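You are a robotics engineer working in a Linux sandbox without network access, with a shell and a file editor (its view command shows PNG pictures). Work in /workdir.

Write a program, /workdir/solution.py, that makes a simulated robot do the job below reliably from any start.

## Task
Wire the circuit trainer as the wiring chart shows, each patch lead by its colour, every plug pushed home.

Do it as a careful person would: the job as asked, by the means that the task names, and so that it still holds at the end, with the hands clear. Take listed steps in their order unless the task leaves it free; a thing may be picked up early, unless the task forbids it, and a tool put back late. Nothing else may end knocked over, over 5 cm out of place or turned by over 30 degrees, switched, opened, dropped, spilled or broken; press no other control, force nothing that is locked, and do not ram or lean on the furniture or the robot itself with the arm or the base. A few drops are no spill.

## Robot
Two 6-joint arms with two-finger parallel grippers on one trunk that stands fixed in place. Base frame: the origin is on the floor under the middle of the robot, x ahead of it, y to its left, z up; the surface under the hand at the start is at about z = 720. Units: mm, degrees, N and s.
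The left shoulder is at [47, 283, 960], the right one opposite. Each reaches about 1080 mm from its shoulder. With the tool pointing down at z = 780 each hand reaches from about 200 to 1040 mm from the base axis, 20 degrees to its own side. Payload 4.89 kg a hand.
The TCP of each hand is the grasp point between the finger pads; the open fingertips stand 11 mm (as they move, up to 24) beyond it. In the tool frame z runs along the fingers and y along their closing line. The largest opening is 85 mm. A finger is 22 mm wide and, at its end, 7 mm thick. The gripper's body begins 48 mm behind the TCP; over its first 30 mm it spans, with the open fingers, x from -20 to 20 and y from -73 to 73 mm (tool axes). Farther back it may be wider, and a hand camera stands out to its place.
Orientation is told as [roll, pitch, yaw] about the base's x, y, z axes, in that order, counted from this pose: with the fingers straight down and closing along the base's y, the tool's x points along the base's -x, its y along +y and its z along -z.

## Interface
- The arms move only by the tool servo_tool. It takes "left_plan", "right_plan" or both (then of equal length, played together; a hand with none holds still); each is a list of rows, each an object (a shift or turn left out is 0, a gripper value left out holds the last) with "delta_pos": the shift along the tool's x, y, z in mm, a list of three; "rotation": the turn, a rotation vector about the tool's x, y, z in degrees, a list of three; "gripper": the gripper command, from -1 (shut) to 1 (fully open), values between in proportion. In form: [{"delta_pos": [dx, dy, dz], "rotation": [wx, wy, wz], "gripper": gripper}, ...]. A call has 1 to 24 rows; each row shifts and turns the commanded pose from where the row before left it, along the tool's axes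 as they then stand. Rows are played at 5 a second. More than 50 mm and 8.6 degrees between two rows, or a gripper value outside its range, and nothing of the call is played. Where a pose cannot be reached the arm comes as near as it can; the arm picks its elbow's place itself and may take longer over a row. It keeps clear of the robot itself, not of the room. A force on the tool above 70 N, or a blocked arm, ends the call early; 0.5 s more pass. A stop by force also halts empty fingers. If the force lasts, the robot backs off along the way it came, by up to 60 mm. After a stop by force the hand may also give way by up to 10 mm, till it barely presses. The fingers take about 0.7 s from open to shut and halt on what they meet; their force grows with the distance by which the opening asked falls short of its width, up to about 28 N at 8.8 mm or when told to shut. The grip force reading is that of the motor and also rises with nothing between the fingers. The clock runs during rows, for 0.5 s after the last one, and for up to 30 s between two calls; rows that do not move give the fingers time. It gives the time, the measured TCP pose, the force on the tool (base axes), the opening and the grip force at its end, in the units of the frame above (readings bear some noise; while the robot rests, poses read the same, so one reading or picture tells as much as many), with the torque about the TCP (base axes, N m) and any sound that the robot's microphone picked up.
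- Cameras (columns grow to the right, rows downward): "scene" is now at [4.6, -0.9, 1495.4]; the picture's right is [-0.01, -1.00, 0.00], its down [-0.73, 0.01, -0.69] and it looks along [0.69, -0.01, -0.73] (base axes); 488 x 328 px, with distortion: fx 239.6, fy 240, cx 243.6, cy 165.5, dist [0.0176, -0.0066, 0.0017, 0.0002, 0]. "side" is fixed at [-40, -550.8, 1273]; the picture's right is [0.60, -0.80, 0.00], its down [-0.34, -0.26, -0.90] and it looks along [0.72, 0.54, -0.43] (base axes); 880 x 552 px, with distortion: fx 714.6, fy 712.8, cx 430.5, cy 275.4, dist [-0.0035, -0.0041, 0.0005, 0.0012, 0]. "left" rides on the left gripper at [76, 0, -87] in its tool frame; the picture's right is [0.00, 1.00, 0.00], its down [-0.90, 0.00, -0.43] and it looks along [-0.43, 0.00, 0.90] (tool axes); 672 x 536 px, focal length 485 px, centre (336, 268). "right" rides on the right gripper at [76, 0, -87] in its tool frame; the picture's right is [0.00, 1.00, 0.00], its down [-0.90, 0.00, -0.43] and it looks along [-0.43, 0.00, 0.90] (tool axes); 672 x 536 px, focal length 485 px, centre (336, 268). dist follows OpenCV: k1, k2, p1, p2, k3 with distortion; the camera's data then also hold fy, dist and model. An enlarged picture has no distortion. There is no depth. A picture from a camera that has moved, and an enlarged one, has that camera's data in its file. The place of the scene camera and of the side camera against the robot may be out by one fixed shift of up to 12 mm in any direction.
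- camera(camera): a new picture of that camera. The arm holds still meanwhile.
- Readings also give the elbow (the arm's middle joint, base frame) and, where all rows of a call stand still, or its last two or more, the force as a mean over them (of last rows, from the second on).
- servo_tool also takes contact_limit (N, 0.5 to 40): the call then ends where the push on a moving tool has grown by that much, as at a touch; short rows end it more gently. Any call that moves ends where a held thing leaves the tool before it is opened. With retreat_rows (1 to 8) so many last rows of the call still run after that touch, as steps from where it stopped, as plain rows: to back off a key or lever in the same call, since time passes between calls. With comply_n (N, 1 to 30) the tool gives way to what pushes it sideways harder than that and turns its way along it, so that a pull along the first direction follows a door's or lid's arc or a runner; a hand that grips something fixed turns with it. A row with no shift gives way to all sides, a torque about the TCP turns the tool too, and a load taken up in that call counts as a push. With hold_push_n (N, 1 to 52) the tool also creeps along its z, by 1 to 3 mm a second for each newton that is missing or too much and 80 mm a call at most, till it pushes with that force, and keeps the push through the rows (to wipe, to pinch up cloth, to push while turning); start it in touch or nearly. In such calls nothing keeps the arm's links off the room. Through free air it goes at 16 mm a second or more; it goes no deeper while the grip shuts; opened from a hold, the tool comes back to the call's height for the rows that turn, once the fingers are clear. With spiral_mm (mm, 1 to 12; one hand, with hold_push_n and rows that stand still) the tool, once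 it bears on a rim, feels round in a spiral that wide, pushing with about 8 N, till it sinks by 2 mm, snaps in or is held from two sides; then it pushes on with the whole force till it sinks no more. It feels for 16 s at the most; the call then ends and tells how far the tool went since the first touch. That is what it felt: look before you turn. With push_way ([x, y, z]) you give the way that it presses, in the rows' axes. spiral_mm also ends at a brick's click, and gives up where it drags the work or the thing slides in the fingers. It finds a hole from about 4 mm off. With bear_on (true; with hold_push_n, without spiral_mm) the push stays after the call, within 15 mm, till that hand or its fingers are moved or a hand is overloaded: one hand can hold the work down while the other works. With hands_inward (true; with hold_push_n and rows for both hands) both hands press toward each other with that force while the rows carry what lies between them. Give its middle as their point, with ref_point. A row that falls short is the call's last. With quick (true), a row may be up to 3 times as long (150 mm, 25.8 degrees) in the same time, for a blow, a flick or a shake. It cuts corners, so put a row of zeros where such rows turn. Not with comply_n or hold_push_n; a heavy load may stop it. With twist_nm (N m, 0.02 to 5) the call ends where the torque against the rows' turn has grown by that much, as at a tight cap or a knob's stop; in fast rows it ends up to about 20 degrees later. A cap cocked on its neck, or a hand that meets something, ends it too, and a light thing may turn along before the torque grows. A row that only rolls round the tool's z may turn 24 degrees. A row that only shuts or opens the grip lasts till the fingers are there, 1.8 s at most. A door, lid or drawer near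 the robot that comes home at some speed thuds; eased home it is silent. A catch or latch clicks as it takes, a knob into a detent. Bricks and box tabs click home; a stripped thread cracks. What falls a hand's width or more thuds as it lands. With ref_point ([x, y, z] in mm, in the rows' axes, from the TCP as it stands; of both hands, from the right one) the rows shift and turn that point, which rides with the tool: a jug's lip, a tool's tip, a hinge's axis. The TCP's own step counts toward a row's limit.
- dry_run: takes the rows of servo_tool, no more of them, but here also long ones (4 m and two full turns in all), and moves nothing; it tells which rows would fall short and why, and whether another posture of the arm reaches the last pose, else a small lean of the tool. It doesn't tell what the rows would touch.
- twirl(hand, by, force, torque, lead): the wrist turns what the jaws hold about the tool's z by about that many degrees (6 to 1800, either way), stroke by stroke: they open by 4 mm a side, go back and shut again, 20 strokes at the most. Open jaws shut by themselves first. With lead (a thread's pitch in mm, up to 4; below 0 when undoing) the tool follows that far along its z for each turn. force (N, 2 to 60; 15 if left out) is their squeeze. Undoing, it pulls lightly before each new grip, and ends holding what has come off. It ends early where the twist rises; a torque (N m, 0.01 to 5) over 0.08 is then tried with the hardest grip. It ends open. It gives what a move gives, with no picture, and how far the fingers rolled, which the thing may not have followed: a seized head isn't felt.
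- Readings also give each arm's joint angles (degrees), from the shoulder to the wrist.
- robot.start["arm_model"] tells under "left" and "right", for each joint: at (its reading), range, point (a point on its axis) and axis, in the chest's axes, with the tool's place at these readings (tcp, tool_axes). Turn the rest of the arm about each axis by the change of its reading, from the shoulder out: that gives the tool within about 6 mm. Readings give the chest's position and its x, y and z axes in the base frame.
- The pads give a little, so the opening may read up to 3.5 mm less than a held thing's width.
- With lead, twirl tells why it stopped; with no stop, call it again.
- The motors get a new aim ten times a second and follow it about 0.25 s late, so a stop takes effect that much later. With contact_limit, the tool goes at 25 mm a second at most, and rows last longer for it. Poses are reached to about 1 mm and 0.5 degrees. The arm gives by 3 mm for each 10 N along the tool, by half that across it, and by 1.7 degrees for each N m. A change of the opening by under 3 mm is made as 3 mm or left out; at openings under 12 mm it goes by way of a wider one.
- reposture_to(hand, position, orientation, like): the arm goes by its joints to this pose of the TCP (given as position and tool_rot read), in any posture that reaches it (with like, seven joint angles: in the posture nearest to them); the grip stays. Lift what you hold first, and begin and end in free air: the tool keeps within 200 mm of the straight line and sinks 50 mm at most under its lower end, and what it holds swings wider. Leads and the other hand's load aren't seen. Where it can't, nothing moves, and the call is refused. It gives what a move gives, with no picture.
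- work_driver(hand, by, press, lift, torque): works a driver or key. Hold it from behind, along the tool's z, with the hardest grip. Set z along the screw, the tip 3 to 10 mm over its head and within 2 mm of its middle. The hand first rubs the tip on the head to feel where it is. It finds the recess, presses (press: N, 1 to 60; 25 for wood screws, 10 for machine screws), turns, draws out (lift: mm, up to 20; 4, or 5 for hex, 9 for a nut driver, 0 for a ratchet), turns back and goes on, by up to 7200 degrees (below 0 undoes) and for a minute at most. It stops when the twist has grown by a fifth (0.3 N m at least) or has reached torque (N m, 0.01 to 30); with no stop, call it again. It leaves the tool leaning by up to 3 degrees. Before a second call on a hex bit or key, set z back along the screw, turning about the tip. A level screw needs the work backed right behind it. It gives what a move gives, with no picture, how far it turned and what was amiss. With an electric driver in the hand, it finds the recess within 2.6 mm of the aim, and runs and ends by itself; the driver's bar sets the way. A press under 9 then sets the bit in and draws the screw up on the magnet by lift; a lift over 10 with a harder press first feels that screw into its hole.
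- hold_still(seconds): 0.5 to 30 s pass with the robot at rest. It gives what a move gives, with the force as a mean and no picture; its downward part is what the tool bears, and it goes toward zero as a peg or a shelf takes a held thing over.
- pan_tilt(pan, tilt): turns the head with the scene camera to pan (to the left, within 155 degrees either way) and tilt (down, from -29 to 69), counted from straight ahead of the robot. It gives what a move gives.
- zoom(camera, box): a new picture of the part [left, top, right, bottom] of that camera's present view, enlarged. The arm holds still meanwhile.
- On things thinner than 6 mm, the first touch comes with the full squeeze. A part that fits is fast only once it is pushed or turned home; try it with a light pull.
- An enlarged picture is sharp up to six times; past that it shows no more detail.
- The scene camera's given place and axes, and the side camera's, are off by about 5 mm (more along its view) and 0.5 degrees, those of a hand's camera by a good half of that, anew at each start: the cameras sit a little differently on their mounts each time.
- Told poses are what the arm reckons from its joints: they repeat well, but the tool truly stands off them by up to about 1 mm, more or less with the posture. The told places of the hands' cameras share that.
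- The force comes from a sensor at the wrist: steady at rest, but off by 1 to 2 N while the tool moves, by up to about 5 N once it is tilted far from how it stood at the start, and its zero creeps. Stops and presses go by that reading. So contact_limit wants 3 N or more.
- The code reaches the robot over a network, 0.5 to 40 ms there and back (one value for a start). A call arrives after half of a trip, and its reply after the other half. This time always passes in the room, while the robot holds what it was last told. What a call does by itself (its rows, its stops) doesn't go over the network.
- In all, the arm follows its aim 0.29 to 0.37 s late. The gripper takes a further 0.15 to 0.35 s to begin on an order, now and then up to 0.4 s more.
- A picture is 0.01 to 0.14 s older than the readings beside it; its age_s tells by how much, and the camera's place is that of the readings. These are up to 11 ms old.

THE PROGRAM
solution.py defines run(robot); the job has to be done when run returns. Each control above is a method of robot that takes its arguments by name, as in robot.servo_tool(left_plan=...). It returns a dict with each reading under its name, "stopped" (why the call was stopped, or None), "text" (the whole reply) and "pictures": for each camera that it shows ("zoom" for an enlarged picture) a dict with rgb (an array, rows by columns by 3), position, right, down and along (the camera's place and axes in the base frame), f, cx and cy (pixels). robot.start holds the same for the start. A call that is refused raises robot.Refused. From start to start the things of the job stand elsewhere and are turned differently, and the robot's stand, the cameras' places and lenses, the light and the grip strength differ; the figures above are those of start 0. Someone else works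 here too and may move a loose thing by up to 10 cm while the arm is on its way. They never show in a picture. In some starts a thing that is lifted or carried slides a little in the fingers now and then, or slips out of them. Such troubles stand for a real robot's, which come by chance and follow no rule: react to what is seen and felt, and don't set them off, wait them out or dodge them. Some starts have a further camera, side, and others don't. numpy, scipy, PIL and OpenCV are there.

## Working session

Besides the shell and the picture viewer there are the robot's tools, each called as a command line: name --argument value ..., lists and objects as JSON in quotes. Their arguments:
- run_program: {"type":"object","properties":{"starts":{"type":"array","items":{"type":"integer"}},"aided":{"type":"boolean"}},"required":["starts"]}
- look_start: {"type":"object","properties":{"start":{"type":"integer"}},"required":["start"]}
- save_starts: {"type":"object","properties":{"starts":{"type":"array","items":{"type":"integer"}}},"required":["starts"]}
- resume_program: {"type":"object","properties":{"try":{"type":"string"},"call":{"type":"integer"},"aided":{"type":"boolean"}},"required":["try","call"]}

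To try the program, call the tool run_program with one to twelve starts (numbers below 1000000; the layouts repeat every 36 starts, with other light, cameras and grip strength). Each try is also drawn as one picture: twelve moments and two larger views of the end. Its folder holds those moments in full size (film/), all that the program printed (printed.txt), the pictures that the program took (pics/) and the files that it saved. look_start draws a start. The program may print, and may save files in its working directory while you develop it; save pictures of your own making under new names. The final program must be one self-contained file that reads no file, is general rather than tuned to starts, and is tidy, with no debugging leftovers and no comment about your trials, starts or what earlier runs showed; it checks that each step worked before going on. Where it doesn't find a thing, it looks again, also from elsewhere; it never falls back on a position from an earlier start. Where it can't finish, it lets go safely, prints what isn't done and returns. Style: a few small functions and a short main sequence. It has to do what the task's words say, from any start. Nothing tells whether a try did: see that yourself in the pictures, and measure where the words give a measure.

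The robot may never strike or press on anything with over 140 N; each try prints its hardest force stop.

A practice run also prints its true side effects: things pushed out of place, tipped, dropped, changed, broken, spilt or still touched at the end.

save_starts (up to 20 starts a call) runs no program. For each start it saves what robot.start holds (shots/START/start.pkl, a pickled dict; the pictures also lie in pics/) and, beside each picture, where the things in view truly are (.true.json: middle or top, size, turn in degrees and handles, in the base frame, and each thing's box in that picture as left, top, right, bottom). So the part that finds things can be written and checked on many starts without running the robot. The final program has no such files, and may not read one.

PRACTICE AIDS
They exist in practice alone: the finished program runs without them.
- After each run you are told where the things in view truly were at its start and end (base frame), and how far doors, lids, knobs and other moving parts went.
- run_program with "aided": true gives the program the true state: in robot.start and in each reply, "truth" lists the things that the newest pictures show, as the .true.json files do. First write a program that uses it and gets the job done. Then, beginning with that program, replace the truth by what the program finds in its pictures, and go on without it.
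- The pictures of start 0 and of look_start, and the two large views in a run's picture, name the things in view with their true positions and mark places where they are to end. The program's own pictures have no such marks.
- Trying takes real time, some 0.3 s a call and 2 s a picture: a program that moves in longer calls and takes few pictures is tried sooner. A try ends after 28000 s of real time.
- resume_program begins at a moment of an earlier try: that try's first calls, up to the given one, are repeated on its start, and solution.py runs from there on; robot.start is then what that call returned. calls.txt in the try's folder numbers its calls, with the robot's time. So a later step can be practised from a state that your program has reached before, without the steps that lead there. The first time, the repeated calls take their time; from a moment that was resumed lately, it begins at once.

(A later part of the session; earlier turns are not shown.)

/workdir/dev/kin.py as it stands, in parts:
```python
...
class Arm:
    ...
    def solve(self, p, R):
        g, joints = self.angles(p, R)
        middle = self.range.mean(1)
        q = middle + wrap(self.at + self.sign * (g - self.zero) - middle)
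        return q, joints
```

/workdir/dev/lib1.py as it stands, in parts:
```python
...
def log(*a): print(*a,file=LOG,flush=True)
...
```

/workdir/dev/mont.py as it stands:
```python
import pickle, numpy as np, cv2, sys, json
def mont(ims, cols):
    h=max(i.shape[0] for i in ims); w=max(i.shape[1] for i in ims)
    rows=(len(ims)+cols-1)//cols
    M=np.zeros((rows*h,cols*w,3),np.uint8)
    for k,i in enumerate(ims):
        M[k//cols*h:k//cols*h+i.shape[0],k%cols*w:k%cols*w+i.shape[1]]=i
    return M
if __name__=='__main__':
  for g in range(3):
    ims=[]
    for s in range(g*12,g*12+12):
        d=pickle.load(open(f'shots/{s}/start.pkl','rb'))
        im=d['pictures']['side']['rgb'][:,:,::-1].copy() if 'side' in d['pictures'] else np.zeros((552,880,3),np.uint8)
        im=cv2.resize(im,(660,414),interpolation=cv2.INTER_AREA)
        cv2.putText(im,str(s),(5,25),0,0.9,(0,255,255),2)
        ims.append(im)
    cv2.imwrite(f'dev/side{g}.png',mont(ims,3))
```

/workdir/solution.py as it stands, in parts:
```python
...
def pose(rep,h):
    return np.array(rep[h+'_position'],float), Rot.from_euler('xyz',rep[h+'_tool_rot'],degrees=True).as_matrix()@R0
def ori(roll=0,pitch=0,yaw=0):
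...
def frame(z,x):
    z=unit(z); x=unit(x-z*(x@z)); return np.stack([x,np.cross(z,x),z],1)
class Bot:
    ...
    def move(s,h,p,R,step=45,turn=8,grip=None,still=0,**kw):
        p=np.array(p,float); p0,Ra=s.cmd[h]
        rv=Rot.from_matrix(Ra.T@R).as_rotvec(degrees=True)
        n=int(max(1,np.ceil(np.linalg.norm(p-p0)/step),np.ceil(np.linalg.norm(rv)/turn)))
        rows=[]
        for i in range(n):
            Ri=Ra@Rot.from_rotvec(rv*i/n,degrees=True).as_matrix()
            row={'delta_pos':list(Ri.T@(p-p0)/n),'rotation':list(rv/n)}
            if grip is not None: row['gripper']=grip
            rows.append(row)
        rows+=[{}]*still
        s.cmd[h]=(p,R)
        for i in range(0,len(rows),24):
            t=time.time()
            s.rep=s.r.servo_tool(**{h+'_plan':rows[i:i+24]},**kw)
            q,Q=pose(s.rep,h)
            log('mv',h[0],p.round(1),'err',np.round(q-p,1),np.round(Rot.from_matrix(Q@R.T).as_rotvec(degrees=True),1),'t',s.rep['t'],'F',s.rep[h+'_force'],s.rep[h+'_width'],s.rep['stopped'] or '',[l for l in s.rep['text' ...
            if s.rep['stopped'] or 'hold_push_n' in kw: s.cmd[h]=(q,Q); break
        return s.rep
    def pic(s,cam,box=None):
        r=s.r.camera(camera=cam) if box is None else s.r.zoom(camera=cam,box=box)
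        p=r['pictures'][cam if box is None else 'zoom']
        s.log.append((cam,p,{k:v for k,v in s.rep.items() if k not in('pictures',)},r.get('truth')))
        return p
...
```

View /workdir/dev/a.png

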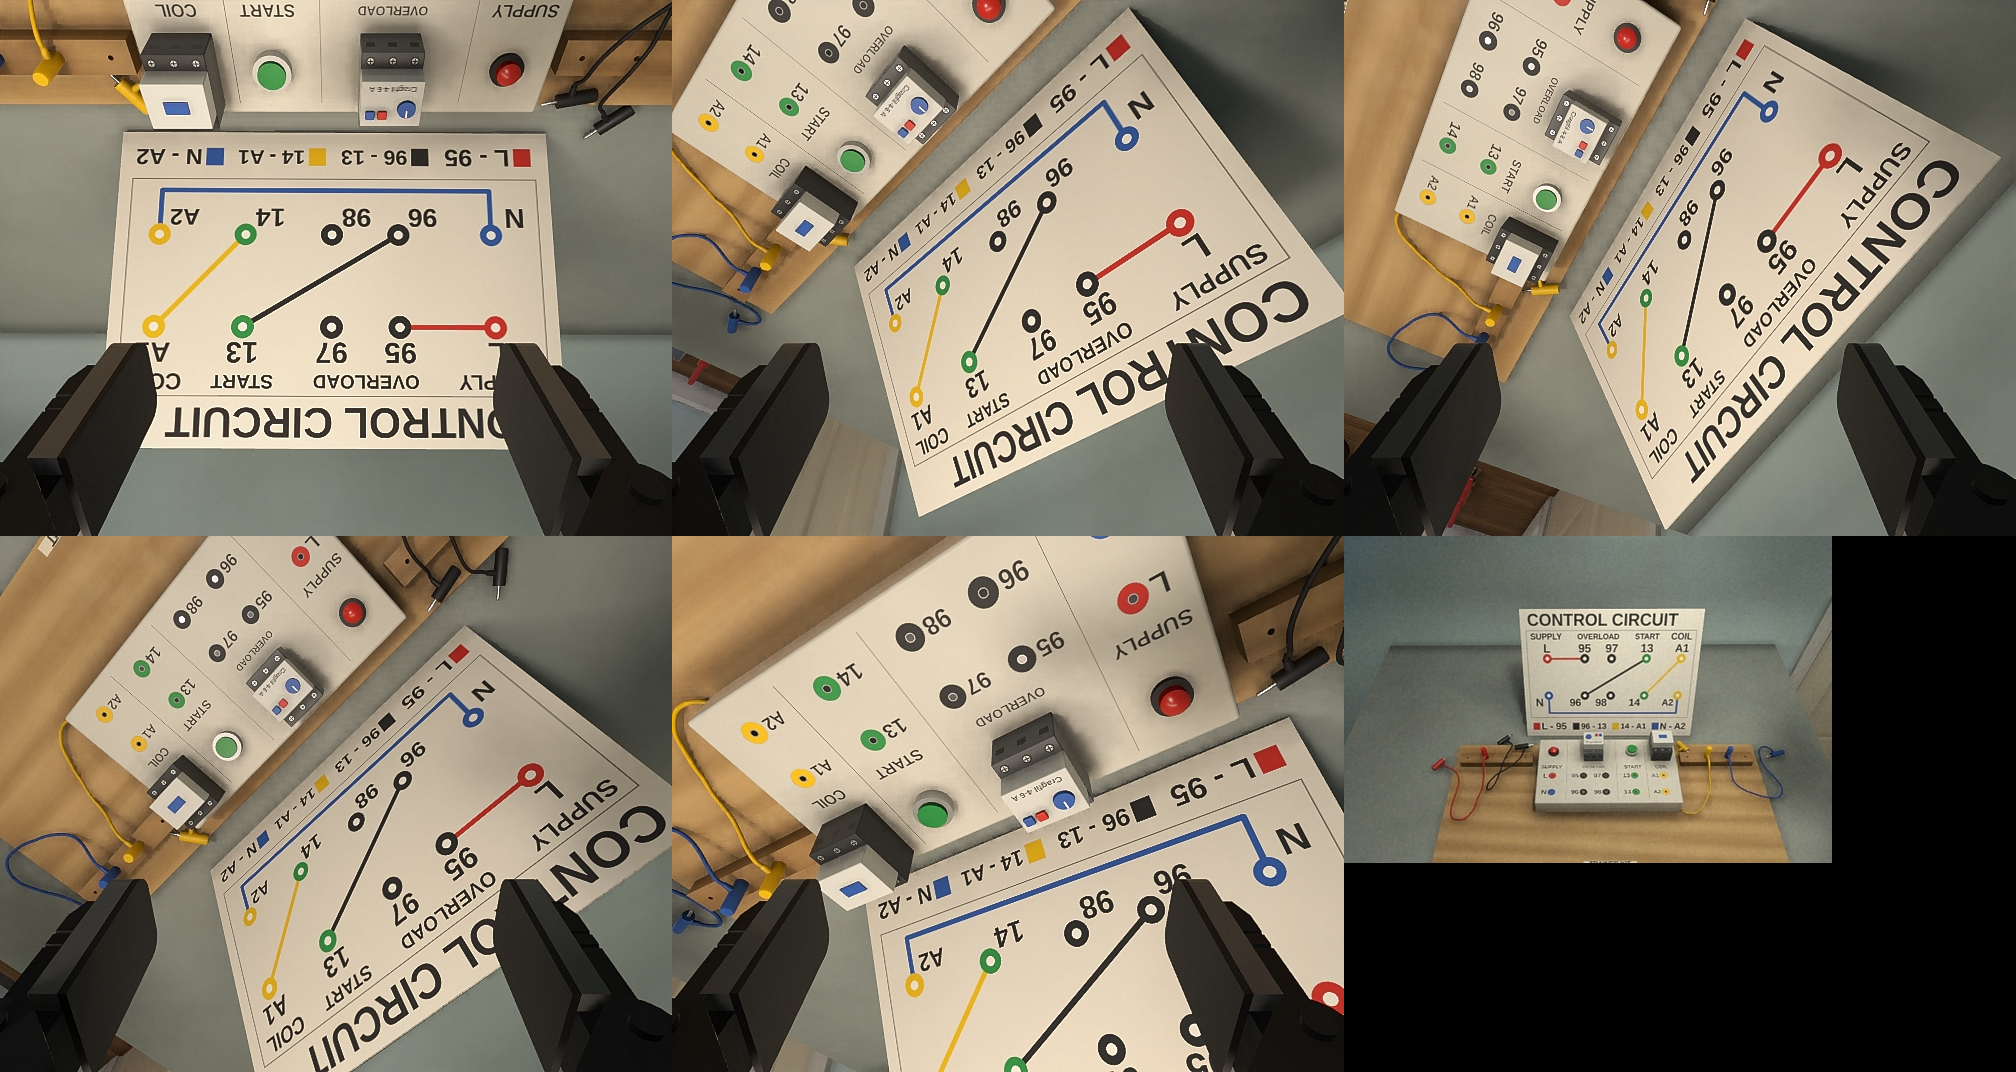

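```bash
cd /workdir; cat > dev/geo2.py <<'E'
import sys; sys.path.insert(0,'dev')
from mont import *
from scipy.spatial.transform import Rotation as Rot
np.set_printoptions(suppress=True,precision=1)
L=pickle.load(open('runs/007_start2/log.pkl','rb'))
m=np.array([3.51,.55,.78,-.01,-.11,0])
def ray(U,V):
    k=int(U//672+3*(V//536)); u=U%672; v=V%536; p=L[k][1]
    A=np.stack([p['right'],p['down'],p['along']],1); o=p['position']+A@m[:3]; A=A@Rot.from_rotvec(m[3:],degrees=True).as_matrix()
    d=A@[(u-p['cx'])/p['f'],(v-p['cy'])/p['f'],1]; return o,d/np.linalg.norm(d)
def tri(obs):
    A=np.zeros((3,3));b=np.zeros(3)
    for u,v in obs:
        o,d=ray(u,v);M=np.eye(3)-np.outer(d,d);A+=M;b+=M@o
    return np.linalg.solve(A,b)
P={'N':[(491,235),(1127,138),(1768,111),(473,716),(1270,871)],'L':[(495,328),(1180,222),(1830,156),(531,775)],'95':[(400,328),(1087,284),(1767,241),(446,844)],'97':[(331,327),(1031,321),(1727,295),(393,888)],'13':[(242,326),(969,362),(1681,356),(328,941)],'A1':[(153,326),(916,397),(1641,409),(269,989)],
'96':[(398,235),(1047,202),(1717,190),(403,780)],'14':[(245,234),(942,285),(1646,298),(300,871)],'A2':[(159,234),(895,323),(1611,350),(250,917)],'bl':[(546,132),(1131,8),(1746,18),(467,627)],'br':[(124,131),(854,267),(1570,320),(210,871)],'tr':[(919,516),(1666,530)]}
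X={k:tri(v) for k,v in P.items()}
for k,v in X.items(): print(k,v)
o=(X['bl']+X['br'])/2; up=(X['L']-X['N']+X['A1']-X['A2']); up/=np.linalg.norm(up); lf=X['bl']-X['br']; lf/=np.linalg.norm(lf); print(o,up*100,np.degrees(np.arctan2(up[0],up[2])))
for k,v in X.items(): print(k,np.array([(v-o)@lf,(v-o)@up]))
c=np.array([518,-50,773])
def onz(u,v,z):
    o,d=ray(u,v); return o+d*(z+773-o[2])/d[2]-c
print('relay',onz(361,33,0),onz(424,33,0),tri([(359,125),(902,147),(1025,833)])-c,tri([(422,125),(945,113),(1091,808)])-c)
print('cont',onz(147,33,0),onz(211,33,0),tri([(146,128),(776,230),(847,911)])-c,tri([(212,128),(809,251),(884,896)])-c)
print('lamp',tri([(509,73),(988,6),(1627,38),(352,613),(1174,700)])-c,'btn',tri([(272,75),(852,160),(1546,200),(227,747),(933,815)])-c)
E
python3 dev/geo2.py
```

```text
N [712.3  91.  816.1]
L [757.6  90.6 891.8]
95 [756.7   1.5 892.7]
97 [757.  -62.5 891.8]
13 [ 756.6 -145.7  891.4]
A1 [ 755.7 -228.1  891.9]
96 [712.9   1.9 815.5]
14 [ 711.9 -145.3  815.3]
A2 [ 711.7 -227.8  815.9]
bl [663.7 151.7 721.7]
br [ 661.  -272.3  724.1]
tr [ 813.1 -274.8  982.7]
[662.4 -60.3 722.9] [50.8 -0.4 86.1] 30.521379310425473
N [151.1 105. ]
L [150.5 193.2]
95 [ 61.5 193.9]
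97 [ -2.6 193.6]
13 [-85.8 193.4]
A1 [-168.2  193.7]
96 [ 62.  105.2]
14 [-85.2 105.1]
A2 [-167.8  105.8]
bl [212.   -1.2]
br [-212.     1.2]
tr [-215.   301.2]
relay [22.5 10.4  0. ] [22.5 57.1  0. ] [65.8  9.  52.3] [70.9 55.  48.2]
cont [  22.5 -148.4    0. ] [  22.5 -100.9    0. ] [  40.7 -123.    81.4] [ 56.9 -99.2  77. ]
lamp [ 49.7 125.3   7.7] btn [ 49.6 -57.5  11.3]
```

```bash
cd /workdir; mkdir -p src; cat > src/a_base.py <<'E'
"""Wires the circuit trainer as its wiring chart shows.

The hand cameras are calibrated on the trainer's sockets and the chart is read. Then, plug by
plug: find it from several views, take it so that it can be stood upright, set its pin into
the socket and press it home from above. A plug that lies too awkwardly for that is first
drawn into the open by its cord. Lengths are in mm, angles in degrees, forces in N.
"""
from collections import namedtuple
from itertools import product

import cv2
import numpy as np
from scipy import ndimage
from scipy.optimize import least_squares
from scipy.spatial import cKDTree
from scipy.spatial.transform import Rotation

UP = np.array([0.0, 0.0, 1.0])
SIDE = {"left": 1, "right": -1}

# The kit's frame: origin in the middle of the panel's face, x towards the devices, y to the left.
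TERMINALS = ("L", "95", "97", "13", "A1", "N", "96", "98", "14", "A2")
TERMINAL_INKS = ("red", "black", "black", "green", "yellow", "blue", "black", "black", "green", "yellow")
SOCKETS = np.array([[x, y, 0.0] for x in (-18, -62) for y in (125, 55, 5, -60, -125)])
SOCKET_RADIUS = 8.5
TABLE_Z, PANEL_HEIGHT = 720.0, 53.0
KIT_BOXES = np.array([
    [[-900, -1200, -90], [900, 1200, -53]],  # table
    [[-220, -370, -90], [110, 370, -44]],    # board
    [[40, 175, -90], [70, 355, -26]],        # racks
    [[40, -355, -90], [70, -175, -26]],
    [[-90, -160, -90], [90, 160, 0]],        # trainer
    [[21, 8, -9], [80, 59, 53]],             # relay
    [[21, -151, -9], [82, -99, 53]],         # contactor
    [[37, 112, -9], [63, 138, 17]],          # lamp
    [[34, -76, -9], [66, -42, 18]]], float)  # start button

# The chart's frame: origin in the middle of the card's lower edge, x into the card, z up along it.
CHART_RINGS = np.array([[0.0, y, z] for z in (194, 105) for y in (151, 62, -3, -85, -168)])
CHART_BOX = np.array([[-3.0, -213, -10], [40, 213, 305]])
CHART_LEAN = 30.0
COLOURS = ("red", "black", "yellow", "blue")

# A plug, measured from the middle of its body along its axis; the cord leaves sideways by a boot.
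PLUG_RADIUS, PLUG_HALF, PIN_LENGTH = 6.5, 17.0, 14.0
BOOT_AT, BOOT_END, CORD_RADIUS = 7.0, 17.0, 1.8

# The hand, in the tool's frame.
PAD_HALF, PAD_END = 11.0, 24.4
CAMERA_AT = np.array([76.0, 0.0, -87.0])
CAMERA_ALONG = np.array([-0.429, 0.0, 0.903])
TOOL_DOWN = np.diag([-1.0, 1.0, -1.0])


class Trouble(Exception):
    """A step did not work."""


# ---------------------------------------------------------------- geometry

def unit(v):
    v = np.asarray(v, float)
    return v / np.maximum(np.linalg.norm(v, axis=-1, keepdims=True), 1e-9)


def dot(a, b):
    return np.sum(a * b, axis=-1)


def norm(v):
    return np.linalg.norm(v, axis=-1)


def wrap(angle):
    return (angle + 180.0) % 360.0 - 180.0


def turn(vector):
    return Rotation.from_rotvec(vector, degrees=True).as_matrix()


def spin(angle):
    return turn(np.multiply.outer(angle, UP))


def square_to(v, axis):
    return unit(v - axis * dot(v, axis)[..., None])


def swing(a, b):
    """The shortest turn that takes direction a to direction b."""
    axis = np.cross(a, b)
    return turn(unit(axis) * np.degrees(np.arctan2(norm(axis), dot(a, b)))[..., None])


def around(axis, count):
    """Evenly spread directions square to an axis."""
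    first = square_to(np.eye(3)[np.argmin(np.abs(axis))], axis)
    angle = np.linspace(0, 2 * np.pi, count, endpoint=False)[:, None]
    return first * np.cos(angle) + np.cross(axis, first) * np.sin(angle)


def grid(*ranges):
    return np.stack(np.meshgrid(*ranges, indexing="ij"), -1).reshape(-1, len(ranges))


def box_distance(points, box):
    over = np.abs(points - box.mean(0).astype(points.dtype)) - ((box[1] - box[0]) / 2).astype(points.dtype)
    x, y, z = np.moveaxis(over, -1, 0)
    outside = np.sqrt(np.maximum(x, 0) ** 2 + np.maximum(y, 0) ** 2 + np.maximum(z, 0) ** 2)
    return outside + np.minimum(np.maximum(np.maximum(x, y), z), 0)


class Pose(namedtuple("Pose", "p R")):
    """A place and its axes, or a stack of them."""

    def world(self, points):
        return self.p[..., None, :] + np.asarray(points, float) @ np.swapaxes(self.R, -1, -2)

    def point(self, point):
        return self.p + self.R @ np.asarray(point, float)

    def local(self, points):
        return (points - self.p[..., None, :]) @ self.R

    def shifted(self, by):
        return Pose(self.p + by, self.R)

    def pick(self, index):
        return Pose(self.p[index], self.R[index])


def stack(poses):
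    return Pose(np.concatenate([pose.p.reshape(-1, 3) for pose in poses]),
                np.concatenate([pose.R.reshape(-1, 3, 3) for pose in poses]))


def stretch(start, goal, step, laps=0):
    """Poses on the straight way to a goal; the tool rolls the short way, or by so many laps more."""
    swung = Rotation.from_matrix(swing(start.R[:, 2], goal.R[:, 2])).as_rotvec(degrees=True)
    rest = (turn(swung) @ start.R).T @ goal.R
    roll = np.degrees(np.arctan2(rest[1, 0], rest[0, 0])) + 360 * laps
    count = int(max(1, np.ceil(norm(goal.p - start.p) / step), np.ceil(np.hypot(norm(swung), roll) / 8)))
    share = np.arange(1, count + 1) / count
    return Pose(start.p + np.outer(share, goal.p - start.p), turn(np.outer(share, swung)) @ start.R @ spin(share * roll))


# ---------------------------------------------------------------- the arm and what it must keep clear of

class Arm:
    """Closed-form kinematics of one arm, in the posture that it starts in."""

    def __init__(self, start, side):
        model, used = start["arm_model"][side], [0, 1, 3, 4, 5, 6]
        chest = np.array(start["chest position"])
        point, axis = np.array(model["point"])[used] + chest, np.array(model["axis"])[used]
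        tool = Pose(np.array(model["tcp"]) + chest, np.array(model["tool_axes"]).T)
        self.base, across = point[0], axis[1]
        self.hand_length = (tool.p - point[4]) @ tool.R[:, 2]
        wrist = tool.point([0, 0, -self.hand_length])
        links = np.array([point[2] - point[1], point[3] - point[2], wrist - point[4]])
        self.upper, self.fore, self.link = norm(np.cross(links, across))
        self.offset = (wrist - self.base) @ across
        self.sign = np.sign([axis[0, 2], 1, axis[2] @ across, axis[3] @ across,
                             axis[4] @ np.cross(across, UP), axis[5] @ tool.R[:, 2]])
        self.range = np.array(model["range"])[used]
        self.zero = np.array(model["at"])[used] - self.sign * self.angles(stack([tool]))[0][0]

    def angles(self, poses):
        tool = poses.R[..., 2]
        wrist = poses.p - self.hand_length * tool
        x, y, _ = (wrist - self.base).T
        heading = np.arctan2(y, x) - np.arcsin(np.clip(self.offset / np.hypot(x, y), -1, 1))
        out = np.stack([np.cos(heading), np.sin(heading), 0 * heading], -1)
        across = np.cross(UP, out)
        link = unit(np.cross(tool, across))
        knuckle = wrist - self.link * link
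        u, w = dot(knuckle - self.base, out), knuckle[:, 2] - self.base[2]
        bend = np.arccos(np.clip((u * u + w * w - self.upper ** 2 - self.fore ** 2) / (2 * self.upper * self.fore), -1, 1))
        lift = np.arctan2(u, w) - np.arctan2(self.fore * np.sin(bend), self.upper + self.fore * np.cos(bend))
        nod = np.arctan2(dot(link, out), link[:, 2]) - lift - bend
        sway = -np.arccos(np.clip(dot(tool, across), -1, 1))
        roll = np.arctan2(dot(link, poses.R[..., 1]), -dot(link, poses.R[..., 0]))
        spine = [wrist + 110 * tool, wrist + 55 * tool, wrist, wrist + 15 * link, knuckle,
                 knuckle - self.offset / 2 * across, knuckle - self.offset * across]
        return np.degrees(np.stack([heading, lift, bend, nod, sway, roll], -1)), np.stack(spine, 1)

    def solve(self, poses):
        """Joint angles, their least margin to a limit or a singular posture, and points along the wrist."""
        angles, spine = self.angles(poses)
        middle = self.range.mean(1)
        joints = middle + wrap(self.zero + self.sign * angles - middle)
        to_limit = np.minimum(joints - self.range[:, 0], self.range[:, 1] - joints).min(1)
        to_singular = np.minimum(angles[:, 2] - 15, 68 - np.abs(angles[:, 4] + 90))
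        return joints, np.minimum(to_limit, to_singular), spine


def hand_boxes(opening):
    """The hand as boxes in the tool's frame, each with the spacing at which it is probed."""
    gap = opening / 2
    half = [([-PAD_HALF, gap, 10], [PAD_HALF, gap + 7, PAD_END], 4), ([-PAD_HALF, gap, -13], [PAD_HALF, gap + 7, 10], 12),
            ([-8, gap + 7, -13], [8, gap + 13, 18.5], 6), ([-15, gap, -45], [15, gap + 33, -16], 17),
            ([-21, 0, -95], [21, gap + 61, -52], 25)]
    mirrored = [([a[0], -b[1], a[2]], [b[0], -a[1], b[2]], spacing) for a, b, spacing in half]
    body = [([-58, -19, -130], [100, 19, -80], 25), ([-34, -38, -150], [34, 38, -92], 30)]
    return [(np.array([a, b], float), spacing) for a, b, spacing in half + mirrored + body]


def hand_points(opening):
    points = []
    for box, spacing in hand_boxes(opening):
        filled = grid(*[np.linspace(a, b, int(np.ceil((b - a) / spacing)) + 1) for a, b in box.T])
        points.append(filled[box_distance(filled, box) > -0.01])
    return np.concatenate(points)


def hand_distance(poses, opening, points, parts=slice(None)):
    """For each pose, how near the hand comes to any of the points."""
    if not len(points):
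        return np.full(len(poses.p), 99.0)
    local = poses.local(points).astype(np.float32)
    return np.min([box_distance(local, box).min(1) for box, _ in hand_boxes(opening)[parts]], 0)


class Room:
    """Where the kit and the chart stand."""

    def __init__(self, kit, chart):
        self.kit, self.chart = kit, chart

    def socket(self, name):
        return self.kit.point(SOCKETS[TERMINALS.index(name)])

    def kit_distance(self, points, boxes=KIT_BOXES):
        local = self.kit.local(points).astype(np.float32)
        return np.min([box_distance(local, box) for box in boxes], 0)

    def chart_distance(self, points):
        return box_distance(self.chart.local(points), CHART_BOX)

    def clearance(self, arm, poses, opening):
        """For each pose, the gap between the robot and the fixed things; below 0 where it is out of reach."""
        _, margin, spine = arm.solve(poses)
        points = poses.world(hand_points(opening))
        hand = np.minimum(self.kit_distance(points), self.chart_distance(points) - 4).min(1)
        wrist = np.minimum(self.kit_distance(spine), self.chart_distance(spine)) - [45, 48, 65, 65, 70, 60, 70]
        trunk = norm(spine[..., :2]) - 240
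        return np.where(margin > 3, np.minimum(hand, np.minimum(wrist, trunk).min(1)), -99.0)

E
cat > src/b_hand.py <<'E'

class Hand:
    """Moves one hand and takes its pictures."""

    def __init__(self, robot, side):
        self.robot, self.side, self.arm = robot, side, Arm(robot.start, side)
        self.reply, self.opening, self.mount = robot.start, 85.0, np.zeros(6)
        self.white = np.ones(3)
        self.aim = self.pose

    @property
    def pose(self):
        turned = Rotation.from_euler("xyz", self.reply[self.side + "_tool_rot"], degrees=True).as_matrix()
        return Pose(np.array(self.reply[self.side + "_position"], float), turned @ TOOL_DOWN)

    @property
    def force(self):
        return np.array(self.reply[self.side + "_force"], float)

    @property
    def width(self):
        return self.reply[self.side + "_width"]

    def play(self, rows, **options):
        """Plays rows; tells why they were stopped, or None."""
        for first in range(0, len(rows), 24):
            self.reply = self.robot.servo_tool(**{self.side + "_plan": rows[first:first + 24]}, **options)
            if self.reply["stopped"]:
                self.aim = self.pose
                return self.reply["stopped"]
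        return None

    def follow(self, path, rest=0, **options):
        before = stack([self.aim, path.pick(slice(-1))])
        shifts = np.einsum("nji,nj->ni", before.R, path.p - before.p)
        turns = Rotation.from_matrix(np.swapaxes(before.R, 1, 2) @ path.R).as_rotvec(degrees=True)
        self.aim = path.pick(-1)
        rows = [{"delta_pos": s.tolist(), "rotation": t.tolist()} for s, t in zip(shifts, turns)]
        return self.play(rows + [{}] * rest, **options)

    def move(self, goal, step=40.0, **options):
        return self.follow(stretch(self.aim, goal, step), **options)

    def grip(self, opening):
        self.opening = opening
        self.play([{"gripper": opening / 42.5 - 1}])

    def route(self, room, goal, start=None, step=45.0, lifts=(0, 60, 140, 240), margin=10.0):
        """A clear path to the goal: straight, or up, across and down."""
        start = start or self.aim
        ends = room.clearance(self.arm, stack([start, goal]), self.opening)
        for lift, laps in product(lifts, (0, 1, -1)):
            top = max(start.p[2], goal.p[2]) + lift
            a, b = (pose.shifted(UP * (top - pose.p[2]) * (lift > 0)) for pose in (start, goal))
            across = stretch(a, b, step, laps)
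            path = stack([stretch(start, a, step), across, stretch(b, goal, step)]) if lift else across
            joints = self.arm.solve(stack([start, path]))[0]
            if np.abs(np.diff(joints, axis=0)).max() < 40:
                if room.clearance(self.arm, path, self.opening).min() > min(margin, max(ends.min(), 1) - 1):
                    return path
        return None

    def go(self, room, goal, rest=0, **options):
        path = self.route(room, goal, **options)
        if path is None:
            raise Trouble("no clear way for the %s hand" % self.side)
        stopped = self.follow(path, rest)
        if stopped or norm(self.pose.p - goal.p) > 8:
            self.aim = self.pose
            raise Trouble("the %s hand did not arrive (%s)" % (self.side, stopped or "out of reach"))

    def park(self, room):
        spot = Pose(np.array([400.0, 520.0 * SIDE[self.side], 1090.0]), TOOL_DOWN)
        if norm(self.aim.p - spot.p) > 5:
            self.go(room, spot)

    def picture(self, box=None):
        if box is None:
            picture = self.robot.camera(camera=self.side)["pictures"][self.side]
        else:
            picture = self.robot.zoom(camera=self.side, box=box)["pictures"]["zoom"]
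        return View(picture, self)

    def look(self, room, target, lean, distance, yaws=(0, -25, 25, -50, 50)):
        """A picture of the target from that far, leaning by (towards the robot, to the left) degrees."""
        along = turn([-lean[1], -lean[0], 0]) @ -UP
        for extra, yaw in product((0, 40, 90, 160), yaws):
            level = spin(yaw * SIDE[self.side]) @ TOOL_DOWN
            axes = swing(level @ CAMERA_ALONG, along) @ level
            goal = Pose(target - along * (distance + extra) - axes @ CAMERA_AT, axes)
            if room.clearance(self.arm, stack([goal]), self.opening)[0] > 25 and self.route(room, goal):
                self.go(room, goal, rest=1)
                return self.picture()
        return None

E
cat > src/c_view.py <<'E'

# ---------------------------------------------------------------- pictures, the panel and the chart

class View:
    """A picture and the pinhole camera that took it."""

    def __init__(self, picture, hand=None):
        self.rgb, self.f = np.asarray(picture["rgb"], np.float32), picture["f"]
        self.centre = np.array([picture["cx"], picture["cy"]]) - 0.5
        self.told = Pose(np.array(picture["position"]), np.stack([picture[k] for k in ("right", "down", "along")], 1))
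        self.white, self.opening = (hand.white, hand.width) if hand else (np.ones(3), None)
        self.remount(hand.mount if hand else np.zeros(6))
        self.maps = {}

    def remount(self, mount):
        self.camera = Pose(self.told.point(mount[:3]), self.told.R @ turn(mount[3:]))

    def project(self, points):
        local = (points - self.camera.p) @ self.camera.R
        return self.f * local[..., :2] / np.maximum(local[..., 2:], 1) + self.centre

    def scale(self, points):
        """Pixels to the mm at these points."""
        return self.f / np.maximum((points - self.camera.p) @ self.camera.R[:, 2], 1)

    def sample(self, image, points, outside=0.0, order=1):
        pixels = self.project(points)
        return ndimage.map_coordinates(image, [pixels[..., 1], pixels[..., 0]], order=order, cval=outside)


def inks(rgb, window):
    """How much each pixel looks like each printing ink, judged against the white near it."""
    size = (int(window) | 1,) * 2
    white = cv2.blur(cv2.dilate(cv2.blur(rgb, (3, 3)), np.ones(size, np.uint8)), size)
    r, g, b = np.moveaxis(rgb / (white + 5), -1, 0)
    found = {"red": (r - np.maximum(g, b)) / 0.45, "blue": (b - np.maximum(r, g)) / 0.2,
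             "green": (g - np.maximum(r, b)) / 0.15, "yellow": np.minimum((g - b) / 0.35, (r - b) / 0.45),
             "black": (0.85 - np.maximum(np.maximum(r, g), b)) / 0.4}
    return {ink: np.clip(amount, 0, 1) for ink, amount in found.items()}


def standing_at(places, height, lean=0.0):
    """Poses from rows of x, y and yaw."""
    places = np.asarray(places, float)
    return Pose(np.concatenate([places[..., :2], np.full_like(places[..., :1], height)], -1),
                spin(places[..., 2]) @ turn([0, lean, 0]))


def find_marks(view, marks, height, lean, middle, reach):
    """The x, y and yaw at which the ten coloured terminal marks best fit the picture, and how well."""
    scale = view.scale(standing_at(middle, height, lean).point(marks.mean(0)))
    maps, best, quality = inks(view.rgb, 36 * scale), np.array(middle, float), 0.0
    weights = np.array([0.4 if ink == "black" else 1.0 for ink in TERMINAL_INKS])
    for span, step in ((reach, (7, 7, 3)), ((12, 12, 5), (1, 1, 0.5))):
        places = best + grid(*[np.arange(-s, s + 0.1, d) for s, d in zip(span, step)])
        points = standing_at(places, height, lean).world(marks)
        spots = {ink: cv2.GaussianBlur(m, (0, 0), 6 * scale) - cv2.GaussianBlur(m, (0, 0), 16 * scale) for ink, m in maps.items()}
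        found = np.stack([view.sample(spots[ink], points[:, i]) for i, ink in enumerate(TERMINAL_INKS)], 1)
        score = np.sqrt(np.clip(found, 0, 0.5)) @ weights / weights.sum()
        best, quality = places[np.argmax(score)], score.max()
    return best, quality


def socket_centre(view, guess):
    """Where the rim of a socket's disc puts its centre on the panel, or None if too little of it shows."""
    dimmest, rays, centre = view.rgb.min(2), around(UP, 48), guess.copy()
    for span in (4.5, 3.0, 1.5):
        radii = SOCKET_RADIUS + np.arange(-span, span, 0.1)
        profile = view.sample(dimmest, centre + rays[:, None] * radii[:, None], np.nan)
        rise = np.nan_to_num(profile[:, 8:] - profile[:, :-8])
        peak = np.maximum(rise - rise.max(1, keepdims=True) / 2, 0)
        seen = rise.max(1) > 8
        if seen.sum() < 26:
            return None
        rim = (peak[seen] @ radii[4:-4]) / peak[seen].sum(1)
        fit = least_squares(lambda x: rim - rays[seen, :2] @ x[:2] - x[2], [0, 0, SOCKET_RADIUS], loss="cauchy", f_scale=0.3)
        centre[:2] += fit.x[:2]
    return centre if np.sum(np.abs(fit.fun) < 0.35) >= 26 and abs(fit.x[2] - SOCKET_RADIUS) < 0.9 else None


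def seen_sockets(view, kit):
    centres = [socket_centre(view, guess) for guess in kit.world(SOCKETS)]
    return [(index, centre) for index, centre in enumerate(centres) if centre is not None]


def place_of(pose):
    return np.array([pose.p[0], pose.p[1], np.degrees(np.arctan2(-pose.R[0, 1], pose.R[1, 1]))])


def find_panel(view, kit, reach=(35, 35, 6)):
    """The kit's exact pose in a hand's picture and the sockets that show it, or None."""
    place, quality = find_marks(view, SOCKETS, kit.p[2], 0, place_of(kit), reach)
    seen = seen_sockets(view, standing_at(place, kit.p[2]))
    if len(seen) < 4:
        return None
    index, centres = (np.array(column) for column in zip(*seen))
    fit = least_squares(lambda x: (standing_at(x, kit.p[2]).world(SOCKETS[index]) - centres).ravel(), place, loss="soft_l1")
    return standing_at(fit.x, kit.p[2]), index, view.project(centres)


def calibrate(hand, room):
    """Finds how the hand's camera truly sits, what white looks like to it, and the kit's pose."""
    side, sightings = SIDE[hand.side], []
    for lean, distance, yaw in (((20, 0), 330, 0), ((45, 0), 250, 0), ((25, 30 * side), 250, -50),
                                ((5, 10 * side), 230, -100), ((15, -20 * side), 280, 40), ((20, 0), 260, 0)):
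        view = hand.look(room, room.kit.point(SOCKETS.mean(0)), lean, distance, yaws=(yaw, 0.7 * yaw))
        found = view and find_panel(view, room.kit)
        if found:
            room.kit = found[0]
            sightings.append((view, found[1], found[2]))

    def misfit(x):
        sockets = standing_at(x[6:9], x[9]).world(SOCKETS)
        for view, _, _ in sightings:
            view.remount(x[:6])
        return np.concatenate([(view.project(sockets[index]) - pixels).ravel() for view, index, pixels in sightings])

    if len(sightings) < 4:
        raise Trouble("the panel was not seen well enough")
    fit = least_squares(misfit, np.r_[hand.mount, place_of(room.kit), room.kit.p[2]], loss="soft_l1")
    if np.percentile(np.abs(fit.fun), 85) > 1.5:
        raise Trouble("the views of the panel disagree")
    hand.mount, room.kit = fit.x[:6], standing_at(fit.x[6:9], fit.x[9])
    view, face = sightings[0][0], room.kit.world(grid(np.arange(-80, 0, 5), np.arange(-150, 150, 5), [0]))
    white = np.array([np.median(view.sample(view.rgb[..., c], face)) for c in range(3)])
    hand.white = white / white.mean()
    return fit.fun.std(), len(sightings)


def head_view(robot):
    """An enlarged picture of the table's middle from the head camera."""
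    return View(robot.zoom(camera="scene", box=[122, 40, 366, 204])["pictures"]["zoom"])


def find_room(view):
    """The kit and the chart, roughly, from a head camera's picture, or None."""
    kit, kit_quality = find_marks(view, SOCKETS, TABLE_Z + PANEL_HEIGHT, 0, (620, 0, 0), (280, 320, 24))
    chart, chart_quality = find_marks(view, CHART_RINGS, TABLE_Z, CHART_LEAN, kit + (200, 0, 0), (150, 280, 36))
    print(kit, kit_quality, chart, chart_quality)
    return Room(standing_at(kit, TABLE_Z + PANEL_HEIGHT), standing_at(chart, TABLE_Z, CHART_LEAN))

E
cat > dev/dbg.py <<'E'

import pickle, time
LOG=open('dbg.txt','w')
def log(*a): print(*a,file=LOG,flush=True)
print_=print
def print(*a,**k): print_(*a,file=LOG,flush=True)
E
cat > dev/run_data.py <<'E'
def run(robot):
    hands={s:Hand(robot,s) for s in SIDE}
    for h in hands.values():
        h.move(Pose(np.r_[h.aim.p[:2],1100.],TOOL_DOWN)); h.move(Pose(np.array([400.0, 520.0 * SIDE[h.side], 1090.0]), TOOL_DOWN))
    D={}
    r=robot.zoom(camera="scene", box=[122, 40, 366, 204]); D['truth']=r['truth']
    D['head']=View(r['pictures']['zoom'])
    t=time.time(); room=find_room(D['head']); print('t',time.time()-t)
    print([(t['centre'],t['yaw']) for t in r['truth'] if 'patch' not in t['name']])
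    for s,h in hands.items():
        print(s,calibrate(h,room),h.mount.round(2),h.white.round(2),place_of(room.kit).round(2),room.kit.p[2])
        sd=SIDE[s]
        D['chart',s]=h.look(room,room.chart.point([0,0,140]),(55,10*sd),480)
        D['wide',s]=[h.look(room,room.kit.point([40,290*sd,-40]),lean,380) for lean in((20,0),(0,-18),(-8,18))]
        for col in (('red','black') if sd>0 else ('yellow','blue')):
            P=[t['centre'] for t in r['truth'] if t['name']==col+' patch plug']
            D['close',col]=[h.look(room,np.array(P[0]),lean,220) for lean in((25,0),(0,-25),(0,25),(-12,0))]
        D['kit',s]=room.kit
        h.park(room)
    D['chartpose']=room.chart
    def conv(x):
        if isinstance(x,View): return dict(vars(x),rgb=x.rgb.astype(np.uint8),told=tuple(x.told),camera=tuple(x.camera))
        if isinstance(x,Pose): return tuple(x)
        if isinstance(x,list): return [conv(y) for y in x]
        return x
    pickle.dump({k:conv(v) for k,v in D.items()},open('data.pkl','wb'))
E
cat src/*.py dev/dbg.py dev/run_data.py > solution.py; python3 -c "import solution"; rm dbg.txt
```

```text
(no output)
```

run_program --starts '[0,1]' --aided true

```text
start 0: the program ran to its end; ended at 105 s after 79 calls; force stops 0; side effects: none; picture: runs/008_start0/film.png
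truly, at the start (base frame, mm): red patch lead middle [707.0, 416.0, 734.0]; red patch plug middle [689.0, 352.0, 726.0], turned -175.0 degrees; red patch plug middle [744.0, 319.0, 735.0], turned 119.0 degrees; black patch lead middle [703.0, 220.0, 741.0]; black patch plug middle [748.0, 178.0, 735.0], turned 3.0 degrees; black patch plug middle [723.0, 145.0, 757.0], turned -90.0 degrees; yellow patch lead middle [701.0, -222.0, 763.0]; yellow patch plug middle [752.0, -237.0, 735.0], turned 147.0 degrees; yellow patch plug middle [754.0, -290.0, 735.0], turned 39.0 degrees; blue patch lead middle [665.0, -410.0, 735.0]; blue patch plug middle [769.0, -349.0, 735.0], turned -33.0 degrees; blue patch plug middle [728.0, -452.0, 726.0], turned 40.0 degrees; circuit trainer middle [668.0, -50.0, 778.0], turned -90.0 degrees
truly, at the end (base frame, mm): red patch lead middle [707.0, 416.0, 734.0]; red patch plug middle [689.0, 352.0, 726.0], turned -175.0 degrees; red patch plug middle [744.0, 319.0, 735.0], turned 119.0 degrees; black patch lead middle [703.0, 220.0, 741.0]; black patch plug middle [748.0, 178.0, 735.0], turned 3.0 degrees; black patch plug middle [723.0, 145.0, 757.0], turned -90.0 degrees; yellow patch lead middle [701.0, -222.0, 763.0]; yellow patch plug middle [752.0, -237.0, 735.0], turned 147.0 degrees; yellow patch plug middle [754.0, -290.0, 735.0], turned 39.0 degrees; blue patch lead middle [665.0, -410.0, 735.0]; blue patch plug middle [769.0, -349.0, 735.0], turned -33.0 degrees; blue patch plug middle [728.0, -452.0, 726.0], turned 40.0 degrees

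start 1: the program ran to its end; ended at 99 s after 79 calls; force stops 0; side effects: none; picture: runs/008_start1/film.png
truly, at the start (base frame, mm): red patch lead middle [637.0, 312.0, 760.0]; red patch plug middle [590.0, 407.0, 726.0], turned 104.0 degrees; red patch plug middle [654.0, 314.0, 735.0], turned -22.0 degrees; black patch lead middle [646.0, 266.0, 772.0]; black patch plug middle [682.0, 241.0, 735.0], turned 26.0 degrees; black patch plug middle [690.0, 191.0, 729.0], turned 12.0 degrees; yellow patch lead middle [521.0, -202.0, 737.0]; yellow patch plug middle [619.0, -180.0, 757.0], turned -91.0 degrees; yellow patch plug middle [619.0, -225.0, 757.0], turned -91.0 degrees; blue patch lead middle [565.0, -280.0, 743.0]; blue patch plug middle [671.0, -266.0, 735.0], turned -24.0 degrees; blue patch plug middle [624.0, -369.0, 729.0], turned -123.0 degrees; circuit trainer middle [566.0, 15.0, 778.0], turned -91.0 degrees; trainer kit board middle [511.0, 16.0, 733.0], turned -91.0 degrees; wiring chart middle [828.0, -7.0, 853.0], turned -87.0 degrees
truly, at the end (base frame, mm): red patch lead middle [637.0, 312.0, 760.0]; red patch plug middle [590.0, 407.0, 726.0], turned 104.0 degrees; red patch plug middle [654.0, 314.0, 736.0], turned -22.0 degrees; black patch lead middle [645.0, 266.0, 772.0]; black patch plug middle [682.0, 241.0, 735.0], turned 26.0 degrees; black patch plug middle [690.0, 191.0, 729.0], turned 12.0 degrees; yellow patch lead middle [521.0, -202.0, 737.0]; yellow patch plug middle [619.0, -180.0, 757.0], turned -91.0 degrees; yellow patch plug middle [619.0, -225.0, 757.0], turned -91.0 degrees; blue patch lead middle [565.0, -280.0, 743.0]; blue patch plug middle [671.0, -266.0, 735.0], turned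 -23.0 degrees; blue patch plug middle [624.0, -369.0, 729.0], turned -123.0 degrees
```

```bash
cd /workdir; tail runs/008*/dbg.txt
```

```text
==> runs/008_start0/dbg.txt <==
[684. -48.  -1.] 0.615778530898847 [892.   29.  -16.5] 0.6020459979772568
t 0.38454508781433105
[]
left (np.float64(0.16507854978497616), 6) [0.28 2.02 1.88 0.11 0.14 0.01] [1.08 1.   0.92] [ 6.6776e+02 -5.0160e+01 -1.2000e-01] 772.1863079124699
right (np.float64(0.21927843465866856), 6) [-0.45  1.76  5.27 -0.09  0.4   0.17] [1.1  1.01 0.88] [ 6.6694e+02 -5.0030e+01 -1.0000e-02] 772.9423343642153

==> runs/008_start1/dbg.txt <==
[ 5.69e+02  2.30e+01 -5.00e-01] 0.6617305090552883 [744.  -5.   3.] 0.6063100868149808
t 0.6700727939605713
[]
left (np.float64(0.2391217928823868), 6) [-3.56  0.05  3.89 -0.02  0.1  -0.28] [1.12 1.   0.89] [ 5.652e+02  1.537e+01 -3.700e-01] 772.2984925673856
right (np.float64(0.23957136332367301), 6) [ 1.75  2.06  2.63 -0.19 -0.12  0.22] [1.09 1.   0.9 ] [ 5.6563e+02  1.6290e+01 -5.6000e-01] 772.5012708820915
```

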